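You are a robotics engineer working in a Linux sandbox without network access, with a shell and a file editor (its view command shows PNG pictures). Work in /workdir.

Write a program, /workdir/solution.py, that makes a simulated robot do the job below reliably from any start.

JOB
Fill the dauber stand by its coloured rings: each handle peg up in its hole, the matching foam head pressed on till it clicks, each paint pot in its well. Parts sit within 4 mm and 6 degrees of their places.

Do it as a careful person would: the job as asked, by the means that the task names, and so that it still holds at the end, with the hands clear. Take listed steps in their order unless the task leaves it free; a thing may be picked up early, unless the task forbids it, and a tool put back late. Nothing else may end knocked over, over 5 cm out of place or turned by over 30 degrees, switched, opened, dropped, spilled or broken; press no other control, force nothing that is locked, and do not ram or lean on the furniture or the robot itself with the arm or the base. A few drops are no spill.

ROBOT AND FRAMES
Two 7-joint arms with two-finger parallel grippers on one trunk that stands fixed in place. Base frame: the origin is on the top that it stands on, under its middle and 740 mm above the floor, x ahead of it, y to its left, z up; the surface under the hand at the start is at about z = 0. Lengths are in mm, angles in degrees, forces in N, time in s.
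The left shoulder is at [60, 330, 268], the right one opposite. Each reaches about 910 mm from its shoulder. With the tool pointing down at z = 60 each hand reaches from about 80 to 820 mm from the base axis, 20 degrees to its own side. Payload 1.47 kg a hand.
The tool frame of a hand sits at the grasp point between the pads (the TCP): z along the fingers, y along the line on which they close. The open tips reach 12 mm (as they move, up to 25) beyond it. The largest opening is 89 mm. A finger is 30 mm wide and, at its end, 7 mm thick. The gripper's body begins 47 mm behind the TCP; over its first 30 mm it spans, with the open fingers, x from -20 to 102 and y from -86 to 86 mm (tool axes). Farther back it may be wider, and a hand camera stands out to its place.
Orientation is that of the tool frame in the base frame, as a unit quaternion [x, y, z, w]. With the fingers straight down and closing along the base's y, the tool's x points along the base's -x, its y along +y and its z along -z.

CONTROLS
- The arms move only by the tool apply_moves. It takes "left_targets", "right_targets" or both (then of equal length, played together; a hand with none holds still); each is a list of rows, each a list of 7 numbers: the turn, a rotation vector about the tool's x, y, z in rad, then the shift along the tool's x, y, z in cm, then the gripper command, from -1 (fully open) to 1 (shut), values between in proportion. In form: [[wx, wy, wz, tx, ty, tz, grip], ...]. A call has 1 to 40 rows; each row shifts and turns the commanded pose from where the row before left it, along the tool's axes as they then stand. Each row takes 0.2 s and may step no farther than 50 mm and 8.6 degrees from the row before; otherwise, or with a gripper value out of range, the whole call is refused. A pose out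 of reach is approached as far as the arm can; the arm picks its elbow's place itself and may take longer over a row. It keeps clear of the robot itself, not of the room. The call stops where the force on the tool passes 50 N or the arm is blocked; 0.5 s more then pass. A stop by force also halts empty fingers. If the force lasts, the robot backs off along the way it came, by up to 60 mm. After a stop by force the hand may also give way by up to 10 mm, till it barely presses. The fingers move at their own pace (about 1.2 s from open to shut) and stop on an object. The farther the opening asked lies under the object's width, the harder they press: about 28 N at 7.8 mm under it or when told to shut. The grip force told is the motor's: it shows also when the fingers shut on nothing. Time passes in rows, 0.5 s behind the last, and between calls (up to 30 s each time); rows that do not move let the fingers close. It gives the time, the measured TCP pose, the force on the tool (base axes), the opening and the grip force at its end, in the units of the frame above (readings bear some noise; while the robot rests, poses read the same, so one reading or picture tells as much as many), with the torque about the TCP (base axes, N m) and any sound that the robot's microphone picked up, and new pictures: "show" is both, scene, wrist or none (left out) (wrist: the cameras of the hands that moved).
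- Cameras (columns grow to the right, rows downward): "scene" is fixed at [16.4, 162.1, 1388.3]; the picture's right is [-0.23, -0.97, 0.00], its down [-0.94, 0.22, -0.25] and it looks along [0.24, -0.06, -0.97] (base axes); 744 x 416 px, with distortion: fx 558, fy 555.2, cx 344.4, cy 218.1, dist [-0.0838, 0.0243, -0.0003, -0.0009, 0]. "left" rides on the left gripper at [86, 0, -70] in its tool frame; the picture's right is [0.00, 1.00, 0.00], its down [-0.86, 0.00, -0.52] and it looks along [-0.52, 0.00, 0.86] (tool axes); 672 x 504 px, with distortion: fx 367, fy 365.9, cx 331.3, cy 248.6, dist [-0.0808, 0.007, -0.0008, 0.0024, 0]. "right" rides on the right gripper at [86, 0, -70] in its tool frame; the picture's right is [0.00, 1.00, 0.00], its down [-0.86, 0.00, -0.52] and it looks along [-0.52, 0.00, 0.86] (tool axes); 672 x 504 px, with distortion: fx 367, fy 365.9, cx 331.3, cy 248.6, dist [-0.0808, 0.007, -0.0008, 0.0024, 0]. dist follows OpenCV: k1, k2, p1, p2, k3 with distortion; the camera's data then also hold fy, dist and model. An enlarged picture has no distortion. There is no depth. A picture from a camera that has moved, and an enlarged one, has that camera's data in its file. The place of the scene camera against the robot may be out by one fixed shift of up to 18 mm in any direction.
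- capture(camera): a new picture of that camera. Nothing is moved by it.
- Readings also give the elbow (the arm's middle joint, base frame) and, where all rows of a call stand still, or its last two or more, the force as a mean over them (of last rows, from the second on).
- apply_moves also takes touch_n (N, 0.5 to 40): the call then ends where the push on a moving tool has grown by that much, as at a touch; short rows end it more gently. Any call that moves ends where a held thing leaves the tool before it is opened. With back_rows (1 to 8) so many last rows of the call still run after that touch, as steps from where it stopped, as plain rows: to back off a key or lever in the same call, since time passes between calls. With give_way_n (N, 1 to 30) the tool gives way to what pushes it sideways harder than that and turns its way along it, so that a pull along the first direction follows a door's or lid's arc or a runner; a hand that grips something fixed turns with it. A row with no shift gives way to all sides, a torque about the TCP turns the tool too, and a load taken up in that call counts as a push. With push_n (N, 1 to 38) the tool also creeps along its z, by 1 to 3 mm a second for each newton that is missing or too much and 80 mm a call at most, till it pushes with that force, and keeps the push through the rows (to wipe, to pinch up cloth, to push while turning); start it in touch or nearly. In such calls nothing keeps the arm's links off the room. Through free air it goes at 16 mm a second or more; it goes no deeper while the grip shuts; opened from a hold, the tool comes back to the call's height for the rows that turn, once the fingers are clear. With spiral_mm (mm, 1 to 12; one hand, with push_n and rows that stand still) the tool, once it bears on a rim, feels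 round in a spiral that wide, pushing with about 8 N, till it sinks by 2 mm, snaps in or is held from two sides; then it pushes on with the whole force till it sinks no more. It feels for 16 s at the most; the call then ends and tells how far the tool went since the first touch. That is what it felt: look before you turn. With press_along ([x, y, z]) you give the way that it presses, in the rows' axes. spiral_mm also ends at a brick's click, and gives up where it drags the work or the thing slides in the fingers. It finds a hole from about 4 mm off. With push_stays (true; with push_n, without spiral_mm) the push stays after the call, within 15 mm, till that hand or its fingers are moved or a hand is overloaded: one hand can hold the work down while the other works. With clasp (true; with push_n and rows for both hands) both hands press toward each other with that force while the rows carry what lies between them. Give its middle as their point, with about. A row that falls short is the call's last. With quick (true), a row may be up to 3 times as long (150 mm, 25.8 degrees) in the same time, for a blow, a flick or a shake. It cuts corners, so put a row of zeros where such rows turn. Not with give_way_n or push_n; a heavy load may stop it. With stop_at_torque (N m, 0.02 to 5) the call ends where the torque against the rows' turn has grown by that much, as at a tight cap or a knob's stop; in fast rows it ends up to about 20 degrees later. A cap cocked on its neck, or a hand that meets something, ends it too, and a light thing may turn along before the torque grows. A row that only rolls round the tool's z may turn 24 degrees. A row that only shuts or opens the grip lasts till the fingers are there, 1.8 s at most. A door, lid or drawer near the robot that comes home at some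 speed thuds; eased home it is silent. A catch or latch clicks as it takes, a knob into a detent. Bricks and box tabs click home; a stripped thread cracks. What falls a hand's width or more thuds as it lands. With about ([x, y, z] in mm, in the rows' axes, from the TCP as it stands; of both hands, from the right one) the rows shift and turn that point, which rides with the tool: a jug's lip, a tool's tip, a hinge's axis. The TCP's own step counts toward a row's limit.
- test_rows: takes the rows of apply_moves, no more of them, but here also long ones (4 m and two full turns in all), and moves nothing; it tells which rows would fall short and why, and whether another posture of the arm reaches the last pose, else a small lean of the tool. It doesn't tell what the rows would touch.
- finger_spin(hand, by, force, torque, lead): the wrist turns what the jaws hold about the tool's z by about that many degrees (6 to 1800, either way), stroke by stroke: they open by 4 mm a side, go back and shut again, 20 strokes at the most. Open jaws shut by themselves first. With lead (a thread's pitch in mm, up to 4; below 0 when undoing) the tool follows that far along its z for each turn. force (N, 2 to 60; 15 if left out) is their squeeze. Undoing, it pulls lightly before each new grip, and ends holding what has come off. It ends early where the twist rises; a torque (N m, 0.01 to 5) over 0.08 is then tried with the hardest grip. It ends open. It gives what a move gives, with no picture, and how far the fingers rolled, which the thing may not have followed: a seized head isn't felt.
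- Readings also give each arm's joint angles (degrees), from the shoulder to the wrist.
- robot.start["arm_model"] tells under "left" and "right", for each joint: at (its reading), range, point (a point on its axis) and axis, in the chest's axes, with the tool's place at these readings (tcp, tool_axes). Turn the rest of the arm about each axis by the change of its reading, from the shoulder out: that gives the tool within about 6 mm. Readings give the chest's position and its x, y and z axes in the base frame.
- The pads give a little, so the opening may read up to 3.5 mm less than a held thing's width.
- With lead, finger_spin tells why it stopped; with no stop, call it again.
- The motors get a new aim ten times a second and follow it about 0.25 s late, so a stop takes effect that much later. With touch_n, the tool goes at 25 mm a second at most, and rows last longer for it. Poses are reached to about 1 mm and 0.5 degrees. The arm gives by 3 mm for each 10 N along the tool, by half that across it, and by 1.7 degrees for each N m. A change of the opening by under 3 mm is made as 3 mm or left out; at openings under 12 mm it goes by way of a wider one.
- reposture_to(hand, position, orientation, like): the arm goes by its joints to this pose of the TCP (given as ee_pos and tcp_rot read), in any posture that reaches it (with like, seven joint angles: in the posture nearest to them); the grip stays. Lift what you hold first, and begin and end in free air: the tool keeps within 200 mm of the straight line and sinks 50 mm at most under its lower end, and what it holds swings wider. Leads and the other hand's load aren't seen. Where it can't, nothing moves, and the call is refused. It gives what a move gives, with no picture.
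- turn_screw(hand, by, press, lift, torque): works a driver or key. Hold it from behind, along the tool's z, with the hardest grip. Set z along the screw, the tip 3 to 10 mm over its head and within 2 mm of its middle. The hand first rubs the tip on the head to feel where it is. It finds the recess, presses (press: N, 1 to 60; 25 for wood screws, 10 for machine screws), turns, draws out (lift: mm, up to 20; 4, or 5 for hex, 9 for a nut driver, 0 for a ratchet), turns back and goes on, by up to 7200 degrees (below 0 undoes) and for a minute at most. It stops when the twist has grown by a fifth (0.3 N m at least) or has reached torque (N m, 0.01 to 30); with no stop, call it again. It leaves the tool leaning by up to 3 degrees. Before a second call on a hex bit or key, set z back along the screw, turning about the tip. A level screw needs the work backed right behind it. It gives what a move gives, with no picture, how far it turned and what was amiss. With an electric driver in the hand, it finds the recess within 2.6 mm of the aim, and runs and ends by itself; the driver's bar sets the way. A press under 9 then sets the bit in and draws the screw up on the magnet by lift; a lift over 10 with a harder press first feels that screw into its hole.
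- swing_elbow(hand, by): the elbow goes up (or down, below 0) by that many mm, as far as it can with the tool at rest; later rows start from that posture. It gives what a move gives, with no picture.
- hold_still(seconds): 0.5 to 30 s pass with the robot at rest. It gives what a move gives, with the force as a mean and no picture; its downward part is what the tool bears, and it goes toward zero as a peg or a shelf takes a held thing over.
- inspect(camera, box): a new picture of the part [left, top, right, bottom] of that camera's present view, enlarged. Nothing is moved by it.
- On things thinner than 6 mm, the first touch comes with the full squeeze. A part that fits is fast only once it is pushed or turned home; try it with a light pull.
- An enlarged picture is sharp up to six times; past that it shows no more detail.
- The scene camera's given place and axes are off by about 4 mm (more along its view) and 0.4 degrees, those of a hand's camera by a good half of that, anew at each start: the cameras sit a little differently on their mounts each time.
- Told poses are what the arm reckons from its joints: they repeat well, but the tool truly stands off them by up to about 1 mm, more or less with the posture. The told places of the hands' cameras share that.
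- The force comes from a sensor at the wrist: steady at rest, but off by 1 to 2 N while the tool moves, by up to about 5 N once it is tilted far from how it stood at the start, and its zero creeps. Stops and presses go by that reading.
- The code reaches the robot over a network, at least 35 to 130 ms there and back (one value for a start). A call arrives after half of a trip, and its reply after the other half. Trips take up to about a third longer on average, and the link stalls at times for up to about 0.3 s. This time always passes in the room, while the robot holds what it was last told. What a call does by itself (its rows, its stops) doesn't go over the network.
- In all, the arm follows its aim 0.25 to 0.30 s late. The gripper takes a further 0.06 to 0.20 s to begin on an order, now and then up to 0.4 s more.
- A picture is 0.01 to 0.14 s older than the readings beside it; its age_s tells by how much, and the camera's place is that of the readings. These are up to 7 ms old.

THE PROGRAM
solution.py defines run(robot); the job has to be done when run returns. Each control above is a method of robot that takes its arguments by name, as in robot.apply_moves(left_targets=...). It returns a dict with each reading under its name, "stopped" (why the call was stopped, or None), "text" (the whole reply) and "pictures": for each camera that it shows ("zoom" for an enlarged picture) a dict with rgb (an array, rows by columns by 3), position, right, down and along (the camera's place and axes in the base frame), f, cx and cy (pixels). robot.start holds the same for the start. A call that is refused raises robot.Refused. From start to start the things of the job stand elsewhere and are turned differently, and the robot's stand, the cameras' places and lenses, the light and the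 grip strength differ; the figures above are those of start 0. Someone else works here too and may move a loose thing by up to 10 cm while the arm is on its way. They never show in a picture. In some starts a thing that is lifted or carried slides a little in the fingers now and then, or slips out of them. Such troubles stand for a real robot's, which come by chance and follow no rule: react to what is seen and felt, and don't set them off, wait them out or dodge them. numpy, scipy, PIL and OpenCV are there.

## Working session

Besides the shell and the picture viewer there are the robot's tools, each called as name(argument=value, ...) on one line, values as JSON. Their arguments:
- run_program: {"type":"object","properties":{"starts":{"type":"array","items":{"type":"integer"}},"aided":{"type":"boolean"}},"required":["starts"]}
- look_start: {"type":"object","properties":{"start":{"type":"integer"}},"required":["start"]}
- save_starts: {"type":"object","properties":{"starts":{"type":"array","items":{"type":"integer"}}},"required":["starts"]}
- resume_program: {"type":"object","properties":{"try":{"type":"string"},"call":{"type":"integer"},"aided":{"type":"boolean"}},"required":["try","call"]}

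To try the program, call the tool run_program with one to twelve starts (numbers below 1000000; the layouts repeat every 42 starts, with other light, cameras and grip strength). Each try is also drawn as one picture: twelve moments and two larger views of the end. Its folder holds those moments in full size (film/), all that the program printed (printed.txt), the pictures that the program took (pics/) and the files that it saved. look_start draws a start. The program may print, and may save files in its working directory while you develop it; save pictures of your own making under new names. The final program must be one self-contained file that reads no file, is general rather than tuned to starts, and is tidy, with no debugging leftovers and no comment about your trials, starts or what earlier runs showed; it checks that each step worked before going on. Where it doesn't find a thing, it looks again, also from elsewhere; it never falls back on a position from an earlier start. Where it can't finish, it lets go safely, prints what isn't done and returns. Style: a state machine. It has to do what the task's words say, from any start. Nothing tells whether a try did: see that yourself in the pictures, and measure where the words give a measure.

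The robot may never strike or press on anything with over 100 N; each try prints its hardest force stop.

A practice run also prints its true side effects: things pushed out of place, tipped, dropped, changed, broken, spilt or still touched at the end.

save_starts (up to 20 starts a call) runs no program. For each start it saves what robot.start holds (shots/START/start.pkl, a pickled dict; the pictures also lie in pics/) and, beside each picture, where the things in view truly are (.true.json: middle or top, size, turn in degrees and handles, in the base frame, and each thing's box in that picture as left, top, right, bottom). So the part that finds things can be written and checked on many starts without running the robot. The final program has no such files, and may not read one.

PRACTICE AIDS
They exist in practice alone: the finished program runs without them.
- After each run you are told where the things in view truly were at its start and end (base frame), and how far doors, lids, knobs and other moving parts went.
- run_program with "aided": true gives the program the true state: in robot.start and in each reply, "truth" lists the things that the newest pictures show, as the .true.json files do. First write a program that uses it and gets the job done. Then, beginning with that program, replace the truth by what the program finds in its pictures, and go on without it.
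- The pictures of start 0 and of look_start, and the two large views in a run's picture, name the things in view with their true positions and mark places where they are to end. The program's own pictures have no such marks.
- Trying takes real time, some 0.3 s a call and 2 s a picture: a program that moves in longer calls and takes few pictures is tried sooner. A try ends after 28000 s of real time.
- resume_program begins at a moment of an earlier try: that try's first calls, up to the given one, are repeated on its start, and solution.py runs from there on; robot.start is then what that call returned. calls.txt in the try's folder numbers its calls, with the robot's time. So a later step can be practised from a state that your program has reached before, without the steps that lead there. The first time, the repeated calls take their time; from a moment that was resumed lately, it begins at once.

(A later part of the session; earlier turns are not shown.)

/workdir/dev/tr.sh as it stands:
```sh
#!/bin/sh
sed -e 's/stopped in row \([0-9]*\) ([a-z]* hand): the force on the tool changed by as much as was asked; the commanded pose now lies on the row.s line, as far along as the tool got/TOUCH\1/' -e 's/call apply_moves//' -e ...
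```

run_program(starts=[1,6,10,19], aided=true)

```text
start 1: the program ran to its end; ended at 471 s after 349 calls; force stops 1, the hardest at 50 N; side effects: none; picture: runs/012_start1/film.png
truly, at the start (base frame, mm): white dauber handle middle [337.0, 398.0, 57.0], turned -90.0 degrees; white paint pot middle [331.0, -270.0, 17.0], turned -2.0 degrees; pink dauber handle middle [255.0, 398.0, 57.0], turned -90.0 degrees; pink paint pot middle [465.0, 336.0, 32.0], turned 169.0 degrees; purple dauber handle middle [337.0, 474.0, 57.0], turned -90.0 degrees; purple paint pot middle [449.0, -21.0, 32.0], turned 117.0 degrees; red dauber handle middle [255.0, 550.0, 57.0], turned -90.0 degrees; red paint pot middle [360.0, 550.0, 32.0], turned -94.0 degrees; green dauber handle middle [255.0, 474.0, 57.0], turned -90.0 degrees; green paint pot middle [431.0, -142.0, 32.0], turned 154.0 degrees; white foam head middle [126.0, -177.0, 21.0], turned -167.0 degrees; pink foam head middle [337.0, -114.0, 30.0], turned -90.0 degrees; purple foam head middle [99.0, 21.0, 21.0], turned -30.0 degrees; red foam head middle [106.0, 116.0, 21.0], turned -119.0 degrees; green foam head middle [337.0, -38.0, 30.0], turned -90.0 degrees; dauber stand middle [318.0, 180.0, 29.0], turned -90.0 degrees
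truly, at the end (base frame, mm): white dauber handle middle [241.0, -101.0, 21.0], turned -98.0 degrees; white paint pot middle [331.0, -270.0, 17.0], turned -2.0 degrees; pink dauber handle middle [347.0, 244.0, 65.0], turned -60.0 degrees; pink paint pot middle [465.0, 336.0, 32.0], turned 169.0 degrees; purple dauber handle middle [347.0, 180.0, 65.0], turned -135.0 degrees; purple paint pot middle [449.0, -21.0, 32.0], turned 117.0 degrees; red dauber handle middle [347.0, 116.0, 65.0], turned -106.0 degrees; red paint pot middle [360.0, 550.0, 32.0], turned -94.0 degrees; green dauber handle middle [347.0, 52.0, 65.0], turned -77.0 degrees; green paint pot middle [431.0, -142.0, 32.0], turned 154.0 degrees; white foam head middle [297.0, -124.0, 29.0], turned 75.0 degrees; pink foam head middle [347.0, 244.0, 124.0], turned -45.0 degrees; purple foam head middle [131.0, 34.0, 20.0], turned 140.0 degrees; red foam head middle [347.0, 116.0, 124.0], turned -119.0 degrees; green foam head middle [347.0, 52.0, 124.0], turned -77.0 degrees; lilac t-shirt middle [165.0, -536.0, 32.0], its own corners (two of the hem, then the upper outer ends) [[119.0, -533.0, 2.0], [164.0, -550.0, 1.0], [214.0, -614.0, 1.0], [155.0, -429.0, 4.0]], the middle of its top edge [216.0, -510.0, 2.0], 21% lying open
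carry: the left arm was stopped on its way: stopped in row 9 (left hand): the held thing left the tool; the commanded pose is now the measured one
insert: the white head stopped -2 mm short
insert: the white head stopped -2 mm short
carry: the right arm was stopped on its way: stopped in row 4 (right hand): the force on the tool passed its limit at 50 N (the readings are from after the stop); the commanded pose is now the measured one
insert: the white head stopped 38 mm short
insert: the white head stopped 38 mm short
insert: the white head stopped 38 mm short
insert: the white head stopped 37 mm short
insert: the white head stopped 37 mm short
insert: the white head stopped 36 mm short
insert: the white head stopped 36 mm short
Not done: white head, purple head, white pot, pink pot, purple pot, red pot, green pot

start 6: the program ran to its end; ended at 546 s after 355 calls; force stops 0; side effects: none; picture: runs/012_start6/film.png
truly, at the start (base frame, mm): white dauber handle middle [337.0, 198.0, 57.0], turned -90.0 degrees; white paint pot middle [357.0, -425.0, 32.0], turned -121.0 degrees; pink dauber handle middle [255.0, 198.0, 57.0], turned -90.0 degrees; pink paint pot middle [423.0, 180.0, 32.0], turned 11.0 degrees; purple dauber handle middle [337.0, 274.0, 57.0], turned -90.0 degrees; purple paint pot middle [427.0, -178.0, 32.0], turned -16.0 degrees; red dauber handle middle [255.0, 350.0, 57.0], turned -90.0 degrees; red paint pot middle [332.0, 432.0, 17.0], turned -2.0 degrees; green dauber handle middle [255.0, 274.0, 57.0], turned -90.0 degrees; green paint pot middle [393.0, -339.0, 32.0], turned 167.0 degrees; white foam head middle [213.0, -465.0, 20.0], turned -172.0 degrees; pink foam head middle [330.0, -329.0, 30.0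], turned 27.0 degrees; purple foam head middle [210.0, -322.0, 30.0], turned -45.0 degrees; red foam head middle [240.0, -228.0, 30.0], turned 35.0 degrees; green foam head middle [337.0, -238.0, 30.0], turned -90.0 degrees; dauber stand middle [318.0, -20.0, 29.0], turned -90.0 degrees
truly, at the end (base frame, mm): white dauber handle middle [347.0, 108.0, 65.0], turned -90.0 degrees; white paint pot middle [292.0, 108.0, 38.0], turned -16.0 degrees; pink dauber handle middle [347.0, 44.0, 65.0], turned -75.0 degrees; pink paint pot middle [292.0, 44.0, 38.0], turned -109.0 degrees; purple dauber handle middle [347.0, -20.0, 65.0], turned -121.0 degrees; purple paint pot middle [292.0, -20.0, 38.0], turned -120.0 degrees; red dauber handle middle [347.0, -84.0, 65.0], turned 105.0 degrees; red paint pot middle [332.0, 432.0, 17.0], turned -2.0 degrees; green dauber handle middle [347.0, -148.0, 65.0], turned 120.0 degrees; green paint pot middle [292.0, -148.0, 38.0], turned -148.0 degrees; white foam head middle [347.0, 108.0, 124.0], turned -21.0 degrees; pink foam head middle [347.0, 44.0, 124.0], turned 117.0 degrees; purple foam head middle [347.0, -20.0, 124.0], turned 60.0 degrees; red foam head middle [347.0, -84.0, 124.0], turned 95.0 degrees; green foam head middle [347.0, -148.0, 124.0], turned -75.0 degrees; lilac t-shirt middle [165.0, -736.0, 32.0], its own corners (two of the hem, then the upper outer ends) [[119.0, -733.0, 2.0], [165.0, -750.0, 1.0], [214.0, -814.0, 1.0], [155.0, -629.0, 4.0]], the middle of its top edge [216.0, -710.0, 2.0], 21% lying open
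approach: no hand can get at the red pot
approach: no hand can get at the red pot
approach: no hand can get at the red pot
approach: no hand can get at the red pot
approach: no hand can get at the red pot
approach: no hand can get at the red pot
approach: no hand can get at the red pot
approach: no hand can get at the red pot
Not done: red pot

start 10: the program ran to its end; ended at 679 s after 477 calls; force stops 0; side effects: none; picture: runs/012_start10/film.png
truly, at the start (base frame, mm): white dauber handle middle [337.0, 198.0, 57.0], turned -90.0 degrees; white paint pot middle [337.0, -390.0, 32.0], turned -90.0 degrees; pink dauber handle middle [255.0, 198.0, 57.0], turned -90.0 degrees; pink paint pot middle [441.0, 180.0, 32.0], turned 116.0 degrees; purple dauber handle middle [337.0, 274.0, 57.0], turned -90.0 degrees; purple paint pot middle [471.0, -145.0, 32.0], turned 96.0 degrees; red dauber handle middle [255.0, 350.0, 57.0], turned -90.0 degrees; red paint pot middle [374.0, 366.0, 32.0], turned 48.0 degrees; green dauber handle middle [255.0, 274.0, 57.0], turned -90.0 degrees; green paint pot middle [489.0, -244.0, 32.0], turned -95.0 degrees; white foam head middle [233.0, -386.0, 30.0], turned -137.0 degrees; pink foam head middle [393.0, -307.0, 30.0], turned -26.0 degrees; purple foam head middle [274.0, -300.0, 30.0], turned -120.0 degrees; red foam head middle [131.0, -213.0, 21.0], turned 126.0 degrees; green foam head middle [395.0, -228.0, 30.0], turned -61.0 degrees; dauber stand middle [318.0, -20.0, 29.0], turned -90.0 degrees
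truly, at the end (base frame, mm): white paint pot middle [292.0, 109.0, 38.0], turned 15.0 degrees; pink dauber handle middle [347.0, 44.0, 65.0], turned -75.0 degrees; pink paint pot middle [292.0, 44.0, 38.0], turned 59.0 degrees; purple dauber handle middle [347.0, -20.0, 65.0], turned -108.0 degrees; purple paint pot middle [292.0, -20.0, 38.0], turned 171.0 degrees; red dauber handle middle [347.0, -84.0, 65.0], turned 105.0 degrees; red paint pot middle [293.0, -84.0, 38.0], turned -117.0 degrees; green paint pot middle [292.0, -148.0, 38.0], turned -49.0 degrees; white foam head middle [347.0, 107.0, 125.0], turned -162.0 degrees; pink foam head middle [347.0, 44.0, 124.0], turned 5.0 degrees; purple foam head middle [347.0, -20.0, 124.0], turned -30.0 degrees; red foam head middle [131.0, -214.0, 21.0], turned 124.0 degrees; green foam head middle [347.0, -148.0, 124.0], turned -61.0 degrees; lilac t-shirt middle [165.0, -736.0, 32.0], its own corners (two of the hem, then the upper outer ends) [[119.0, -733.0, 2.0], [165.0, -750.0, 1.0], [214.0, -814.0, 1.0], [155.0, -629.0, 4.0]], the middle of its top edge [216.0, -710.0, 2.0], 21% lying open
approach: no way for the right hand
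grasp: the fingers met something above the red head
approach: no way for the right hand
approach: no way for the right hand
approach: no way for the right hand
approach: no way for the right hand
approach: no way for the right hand
approach: no way for the right hand
carry: no way for the right hand
carry: no way for the right hand
carry: no way for the left hand
carry: no way for the left hand
carry: no way for the left hand
carry: no way for the left hand
carry: no way for the right hand
carry: no way for the right hand
carry: no way for the left hand
carry: no way for the left hand
Not done: red head

start 19: the program ran to its end; ended at 650 s after 442 calls; force stops 0; side effects: none; picture: runs/012_start19/film.png
truly, at the start (base frame, mm): white dauber handle middle [337.0, 198.0, 57.0], turned -90.0 degrees; white paint pot middle [406.0, -477.0, 17.0], turned -179.0 degrees; pink dauber handle middle [255.0, 198.0, 57.0], turned -90.0 degrees; pink paint pot middle [480.0, 155.0, 32.0], turned -179.0 degrees; purple dauber handle middle [337.0, 274.0, 57.0], turned -90.0 degrees; purple paint pot middle [438.0, -218.0, 32.0], turned -66.0 degrees; red dauber handle middle [255.0, 350.0, 57.0], turned -90.0 degrees; red paint pot middle [394.0, 318.0, 32.0], turned 24.0 degrees; green dauber handle middle [255.0, 274.0, 57.0], turned -90.0 degrees; green paint pot middle [437.0, -323.0, 32.0], turned 171.0 degrees; white foam head middle [211.0, -410.0, 30.0], turned -63.0 degrees; pink foam head middle [342.0, -344.0, 30.0], turned 82.0 degrees; purple foam head middle [279.0, -278.0, 30.0], turned 103.0 degrees; red foam head middle [188.0, -245.0, 26.0], turned 126.0 degrees; green foam head middle [361.0, -217.0, 30.0], turned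 5.0 degrees; dauber stand middle [318.0, -20.0, 29.0], turned -90.0 degrees
truly, at the end (base frame, mm): white dauber handle middle [347.0, 108.0, 65.0], turned -120.0 degrees; white paint pot middle [292.0, 108.0, 38.0], turned 66.0 degrees; pink dauber handle middle [347.0, 44.0, 65.0], turned -74.0 degrees; pink paint pot middle [292.0, 44.0, 38.0], turned 120.0 degrees; purple dauber handle middle [347.0, -20.0, 65.0], turned -120.0 degrees; purple paint pot middle [291.0, -20.0, 38.0], turned 24.0 degrees; red dauber handle middle [347.0, -84.0, 65.0], turned 105.0 degrees; red paint pot middle [292.0, -83.0, 38.0], turned -35.0 degrees; green dauber handle middle [347.0, -148.0, 65.0], turned 119.0 degrees; green paint pot middle [292.0, -148.0, 38.0], turned -159.0 degrees; white foam head middle [347.0, 108.0, 124.0], turned 87.0 degrees; pink foam head middle [347.0, 44.0, 124.0], turned 142.0 degrees; purple foam head middle [347.0, -20.0, 124.0], turned 179.0 degrees; red foam head middle [347.0, -84.0, 124.0], turned -171.0 degrees; green foam head middle [347.0, -148.0, 124.0], turned 4.0 degrees; lilac t-shirt middle [165.0, -736.0, 32.0], its own corners (two of the hem, then the upper outer ends) [[119.0, -733.0, 2.0], [164.0, -750.0, 1.0], [214.0, -814.0, 1.0], [155.0, -629.0, 4.0]], the middle of its top edge [216.0, -710.0, 2.0], 21% lying open
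the red head is not where it was seen
carry: no way for the right hand
carry: no way for the right hand
carry: no way for the right hand
carry: no way for the right hand
carry: no way for the right hand
carry: no way for the right hand
The stand is filled.
```

```bash
cd /workdir; T=runs/012_start1/trace.txt; grep -n 'APPROACH\|>>' $T | cut -c1-100 | head -40; n=$(grep -n 'held thing left' $T | head -1 | cut -d: -f1); tail -n +$((n-8)) $T | dev/tr.sh | cut -c1-200 | head -60
```

```text
38:APPROACH pink handle t 84.7
55:APPROACH white handle t 141.3
72:APPROACH purple handle t 161.4
89:APPROACH green handle t 188.2
106:APPROACH red handle t 212.8
123:APPROACH green head t 240.8
141:APPROACH red head t 264.1
159:APPROACH purple head t 289.8
166:  >> carry: the left arm was stopped on its way: stopped in row 9 (left hand): the held thing le
173:APPROACH pink head t 308.0
191:APPROACH white head t 339.8
210:  >> insert: the white head stopped -2 mm short
227:  >> insert: the white head stopped -2 mm short
233:  >> carry: the right arm was stopped on its way: stopped in row 4 (right hand): the force on th
246:  >> insert: the white head stopped 38 mm short
255:  >> insert: the white head stopped 38 mm short
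264:  >> insert: the white head stopped 38 mm short
273:  >> insert: the white head stopped 37 mm short
282:  >> insert: the white head stopped 37 mm short
291:  >> insert: the white head stopped 36 mm short
300:  >> insert: the white head stopped 36 mm short
304:  >> Not done: white head, purple head, white pot, pink pot, purple pot, red pot, green pot
 at_home red head 0.82 share 1.00 [346.3 116.3 124.2] tilt 0.4 ERR [0.3 0.3 0.2] /2
APPROACH purple head t 289.8
 plan left pitch 24.0 HOME cost 18
 pic 36 left [131.7, 12.0, 98.5] w 55.8 yaw 165 lean 24 track 1.2 0.25
 examine True 0.78 head v3 [99.3 20.7 21.2] tilt 0.2 ERR [ 0.3 -0.3 0.2] /0
 {} t 304.2 stopped: stopped in row 9 (left hand): the held thing left the tool; the commanded pose is now the measured one [] z [283.4 143.6 172.7] w 31.6 F [0.3, 0.3, 0.2]
 >> carry: the left arm was stopped on its way: stopped in row 9 (left hand): the held thing left the tool; the commanded pose is now the measured one
 !! SETBACK
RECOVER purple head t 304.2
SEARCH purple head t 304.2
 pic 37 left [286.5, 163.3, 189.0] w 88.7 yaw -105 lean -9 track 0.3 0.09
APPROACH pink head t 308.0
 plan right pitch 0.0 HOME cost 9
 pic 38 right [337.5, -114.2, 115.5] w 56.1 yaw -150 lean -0 track 1.6 0.47
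 examine True 0.77 head v3 [ 337.3 -113.9 30.1] tilt 0.1 ERR [0.3 0.1 0.1] /0
 pic 39 right [347.3, 244.1, 175.0] w 40.1 yaw -105 lean -0 track 1.8 0.20
 in_hand 0.87 foot [ 0.5 -0. 34.6] was [-0.1 0. 35.3] axis [-0.4 0.3] was [0.1 0. ] [347.4 244.4 161.6] tilt 0.6 ERR [ 0.4 0.4 -0.4] /0
 track_stand True [318.04, 180.11] 0.04
 at_home pink handle 0.47 share 0.58 [346.8 244.2 65. ] tilt 0.1 ERR [-0.2 0.2 0. ] /0
 home_in [ 1. -0.1 -0. ] t 334.6
 {'touch_n': 16.0} t 336.2 stopped: None ['heard: snap'] z [346.7 245.7 137.3] w 40.1 F [-0.6, -0.6, 6.7]
 pic 40 right [346.7, 244.5, 191.5] w 55.8 yaw -105 lean 0 track 0.5 0.28
 at_home pink head 0.84 share 1.00 [346.9 244.1 124.2] tilt 0.3 ERR [-0.1 0.1 0.2] /1
APPROACH white head t 339.8
 plan right pitch -24.0 HOME cost 20
 pic 41 right [140.8, -148.9, 100.3] w 55.8 yaw 60 lean -24 track 3.0 0.34
 examine True 0.95 head v1 [ 126.3 -177.4 21.2] tilt 0.0 ERR [ 0.3 -0.4 0.2] /0
 pic 42 right [348.1, 304.4, 173.0] w 34.3 yaw -75 lean -24 track 0.3 0.31
 in_hand 0.68 foot [-10.4 0.1 34.4] was [-9.8 0. 33.7] axis [23.3 -0.1] was [23.2 0. ] [347. 308.7 158.6] tilt 0.2 ERR [ 0. 0.7 -5.4] /1
 track_stand True [318.22, 180.17] 0.07
 at_home white handle 0.00 share 0.00 [347.1 308.2 65. ] tilt 0.0 ERR [0.1 0.2 0. ] /0
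 home_in [ 0.1 -0.2 0.3] t 365.7
 home_in [0.1 0.3 0.3] t 370.9
 home_in [-0.2 0.7 0.4] t 376.1
 home_in [ 0.6 0.1 -0.1] t 381.3
 home_in [-0.2 -0.1 0.3] t 384.9
 home_in [-0. 0.1 0.1] t 387.7
 home_in [ 0.6 0. -0.4] t 392.8
 >> insert: the white head stopped -2 mm short
 !! SETBACK
RECOVER white head t 395.6
 pic 43 right [347.0, 304.4, 173.7] w 40.1 yaw -90 lean -24 track 0.3 0.17
 in_hand 0.52 foot [-11.2 0.3 34.7] was [-10.4 0.1 34.4] axis [23.8 -0.5] was [23.3 -0.1] [347.1 308.4 158.7] tilt 0.9 ERR [ 0.1 0.4 -6.3] /1
 track_stand True [318.03, 180.22] 0.05
 at_home white handle 0.00 share 0.08 [346.9 308.2 65. ] tilt 0.0 ERR [ -0.1 -0.8 -36. ] /0
 home_in [-0.1 -0.3 0.3] t 399.0
 home_in [-0.2 -0.1 -0.4] t 401.7
 home_in [ 0.1 0.2 -0.2] t 405.3
 home_in [ 0.1 -0.1 0.1] t 408.9
 home_in [ 0.1 -0.3 -0.2] t 412.4
 home_in [-0.3 0.2 0.6] t 417.5
 home_in [-0.9 0.4 0.6] t 422.6
 >> insert: the white head stopped -2 mm short
 !! SETBACK
RECOVER white head t 425.4
 call reposture_to {'hand': 'right'} t 430.7 stopped: None [] z [243.2 -91.8 229.6] w 40.1 F [-0.2, 0.0, -0.1]
 {} t 432.4 stopped: stopped in row 4 (right hand): the force on the tool passed its limit at 50 N (the readings are from after the stop); the commanded pose is now the measured one ['heard: snap'] z 
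 >> carry: the right arm was stopped on its way: stopped in row 4 (right hand): the force on the tool passed its limit at 50 N (the readings are from after the stop); the commanded pose is now the mea
 !! SETBACK
RECOVER white head t 432.4
```

View /workdir/runs/012_start1/film.png

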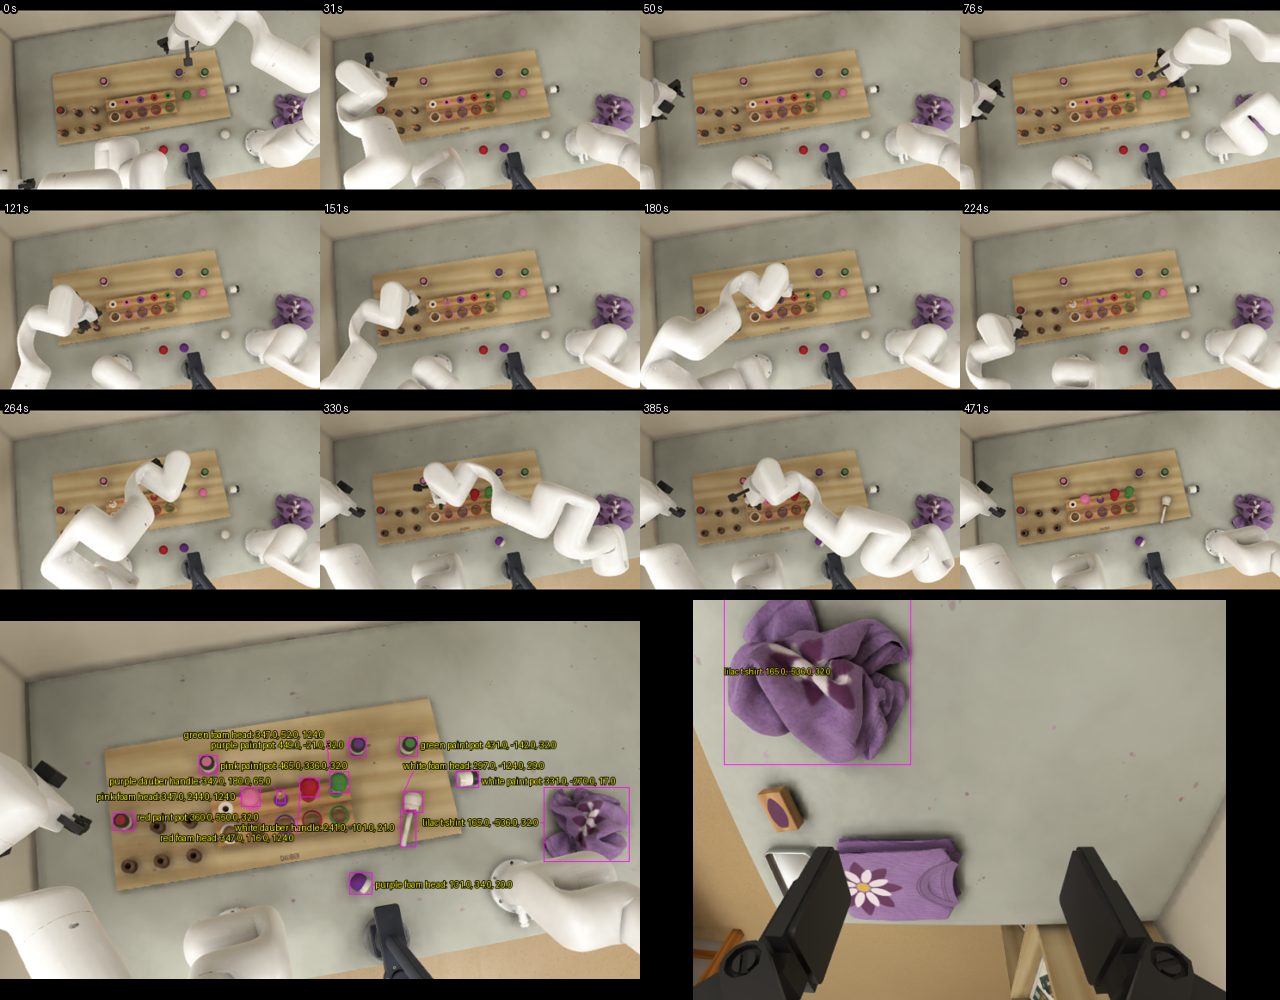

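```bash
cd /workdir && ls && ls runs dev src && wc -l src/* && cat build.sh && cat src/p0_head.py
```

```text
__pycache__
build.sh
dev
pics
runs
shots
solution.py
src
src_old1
start0
survey.py
dev:
collect.py
data.py
dbg1.py
e1.py
e2.py
e3.py
e4.py
fake.py
fake2.py
kin.py
mont.py
ortho.py
t1.py
t1b.py
t2.py
t3.py
tr.sh
trace.py
v1.py
v10.py
v11.py
v2.py
v3.py
v4.py
v5.py
v6.py
v7.py
v8.py
v9.py
vis.py
xlib.py

runs:
002_start1
005_start0
006_start5
007_start0
008_start0
008_start42
008_start84
009_start1
009_start10
009_start19
009_start22
009_start34
009_start6
009_start7
009_start8
010_start0
011_start0
012_start1
012_start10
012_start19
012_start6

src:
p0_head.py
p1_sight.py
p2_room.py
p3_eyes.py
p4_rig.py
p5_plan.py
p6_job.py
  137 src/p0_head.py
  357 src/p1_sight.py
  244 src/p2_room.py
  433 src/p3_eyes.py
  275 src/p4_rig.py
  111 src/p5_plan.py
  394 src/p6_job.py
 1951 total
#!/bin/sh
cd /workdir; if [ "$1" = final ]; then cat src/p*.py > solution.py; else cat src/p*.py dev/trace.py > solution.py; fi; python -m py_compile solution.py; python -m pyflakes solution.py 2>/dev/null | head
"""Fill the dauber stand: handles into their holes, foam heads onto the pegs, pots into their wells.

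The job is a state machine (class Job).  It rests on three layers:
  Eyes   finds the stand and the parts by fitting their outlines to the hand cameras' pictures,
  Room   tells how far a hand or an arm stays from everything around it,
  Rig    plans and drives the two arms.
Lengths are in mm, angles in degrees unless a name says otherwise, forces in N; all in the base frame.
"""
import math
from collections import Counter, namedtuple
from dataclasses import dataclass
from enum import Enum, auto

import cv2
import numpy as np
from scipy.optimize import least_squares, linear_sum_assignment
from scipy.spatial.transform import Rotation

HANDS = ("left", "right")
COLOURS = ("white", "pink", "purple", "red", "green")
KINDS = ("handle", "head", "pot")

# The board and the stand.  The stand's x runs from its wells to its holes, its y along the rows.
BOARD_TOP, BOARD_HALF = 9.0, np.array([175.0, 410.0])
STAND_HALF, STAND_STEP = np.array([52.0, 160.0]), 2.0
SLOT_Y = np.array([-128.0, -64.0, 0.0, 64.0, 128.0])
HOLE_X, HOLE_TOP, HOLE_FLOOR, HOLE_RING = 29.0, 49.0, 17.0, 17.0
WELL_X, WELL_TOP, WELL_FLOOR, WELL_RING = -26.0, 27.0, 15.0, 24.0
SOCKET_RADIUS, SOCKET_TOP = 16.0, 33.0
RINGS = ((HOLE_X, HOLE_TOP, HOLE_RING), (WELL_X, WELL_TOP, WELL_RING))
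COLLAR_TOP = 86.0                   # above a handle's foot; the head comes to sit on it

FULL_OPENING = 89.0
UP = np.array([0.0, 0.0, 1.0])
POINTING_DOWN = np.diag([-1.0, 1.0, -1.0])

Pose = namedtuple("Pose", "p R")


# ---------------------------------------------------------------------------------------- geometry

def unit(v):
    v = np.asarray(v, float)
    return v / np.maximum(np.linalg.norm(v, axis=-1, keepdims=True), 1e-12)


def turn(rotvec):
    return Rotation.from_rotvec(rotvec).as_matrix()


def rotvec_of(matrix):
    return Rotation.from_matrix(matrix).as_rotvec()


def about_z(degrees):
    return turn(np.multiply.outer(np.radians(degrees), UP))


def wrapped(degrees):
    return (degrees + 180.0) % 360.0 - 180.0


def angle_between(a, b):
    return math.degrees(math.acos(np.clip(np.dot(unit(a), unit(b)), -1.0, 1.0)))


def frame_around(axis):
    """A rotation whose z column is the axis and whose y column is level."""
    return about_z(math.degrees(math.atan2(axis[1], axis[0]))) @ turn([0.0, math.radians(angle_between(axis, UP)), 0.0])


def righting(axis):
    """The least rotation that sets an axis upright."""
    return turn(unit(np.cross(axis, UP)) * math.radians(angle_between(axis, UP)))


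def placed(pose, points):
    return points @ pose.R.T + pose.p


def joined(outer, inner):
    """A pose that is given in the frame of another, in the base frame."""
    return Pose(placed(outer, inner.p), outer.R @ inner.R)


def relative(outer, pose):
    return Pose((pose.p - outer.p) @ outer.R, outer.R.T @ pose.R)


def circle(count):
    angles = (np.arange(count) + 0.5) * 2 * math.pi / count
    return np.column_stack([np.cos(angles), np.sin(angles), np.zeros(count)])


def level_grid(xs, ys, z):
    return np.stack(np.meshgrid(xs, ys, [z], indexing="ij"), axis=-1)[:, :, 0]


def tool_axes(yaw, lean=0.0):
    """Fingers down, closing level.  At yaw 0 the camera is on the robot's side; a lean above 0 lowers it."""
    return about_z(yaw) @ turn([0.0, -math.radians(lean), 0.0]) @ POINTING_DOWN


def yaw_of(R):
    return math.degrees(math.atan2(-R[0, 1], R[1, 1]))


def between(a, b, steps, laps=0):
    """Poses along the straight way from a to b (without a); laps adds whole turns about the vertical."""
    swing = wrapped(yaw_of(b.R) - yaw_of(a.R)) + 360.0 * laps
    rest = rotvec_of(a.R.T @ about_z(-swing) @ b.R)
    share = np.arange(1, steps + 1) / steps
    return Pose(a.p + np.outer(share, b.p - a.p), about_z(share * swing) @ a.R @ turn(np.outer(share, rest)))


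def steps_between(a, b, step_mm, step_degrees, laps=0):
    swing = wrapped(yaw_of(b.R) - yaw_of(a.R)) + 360.0 * laps
    rest = math.degrees(np.linalg.norm(rotvec_of(a.R.T @ about_z(-swing) @ b.R)))
    return max(1, math.ceil(np.linalg.norm(b.p - a.p) / step_mm), math.ceil((abs(swing) + rest) / step_degrees))


@dataclass
class Place:
    """Where a flat-standing thing is: its middle on the table and its turn."""
    xy: np.ndarray
    yaw: float

    @property
    def pose(self):
        return Pose(np.append(self.xy, 0.0), about_z(self.yaw))

    def to_base(self, local):
        return np.asarray(local, float) @ about_z(self.yaw).T + np.append(self.xy, 0.0)

    def to_local(self, points):
        return (np.asarray(points, float) - np.append(self.xy, 0.0)) @ about_z(self.yaw)
```

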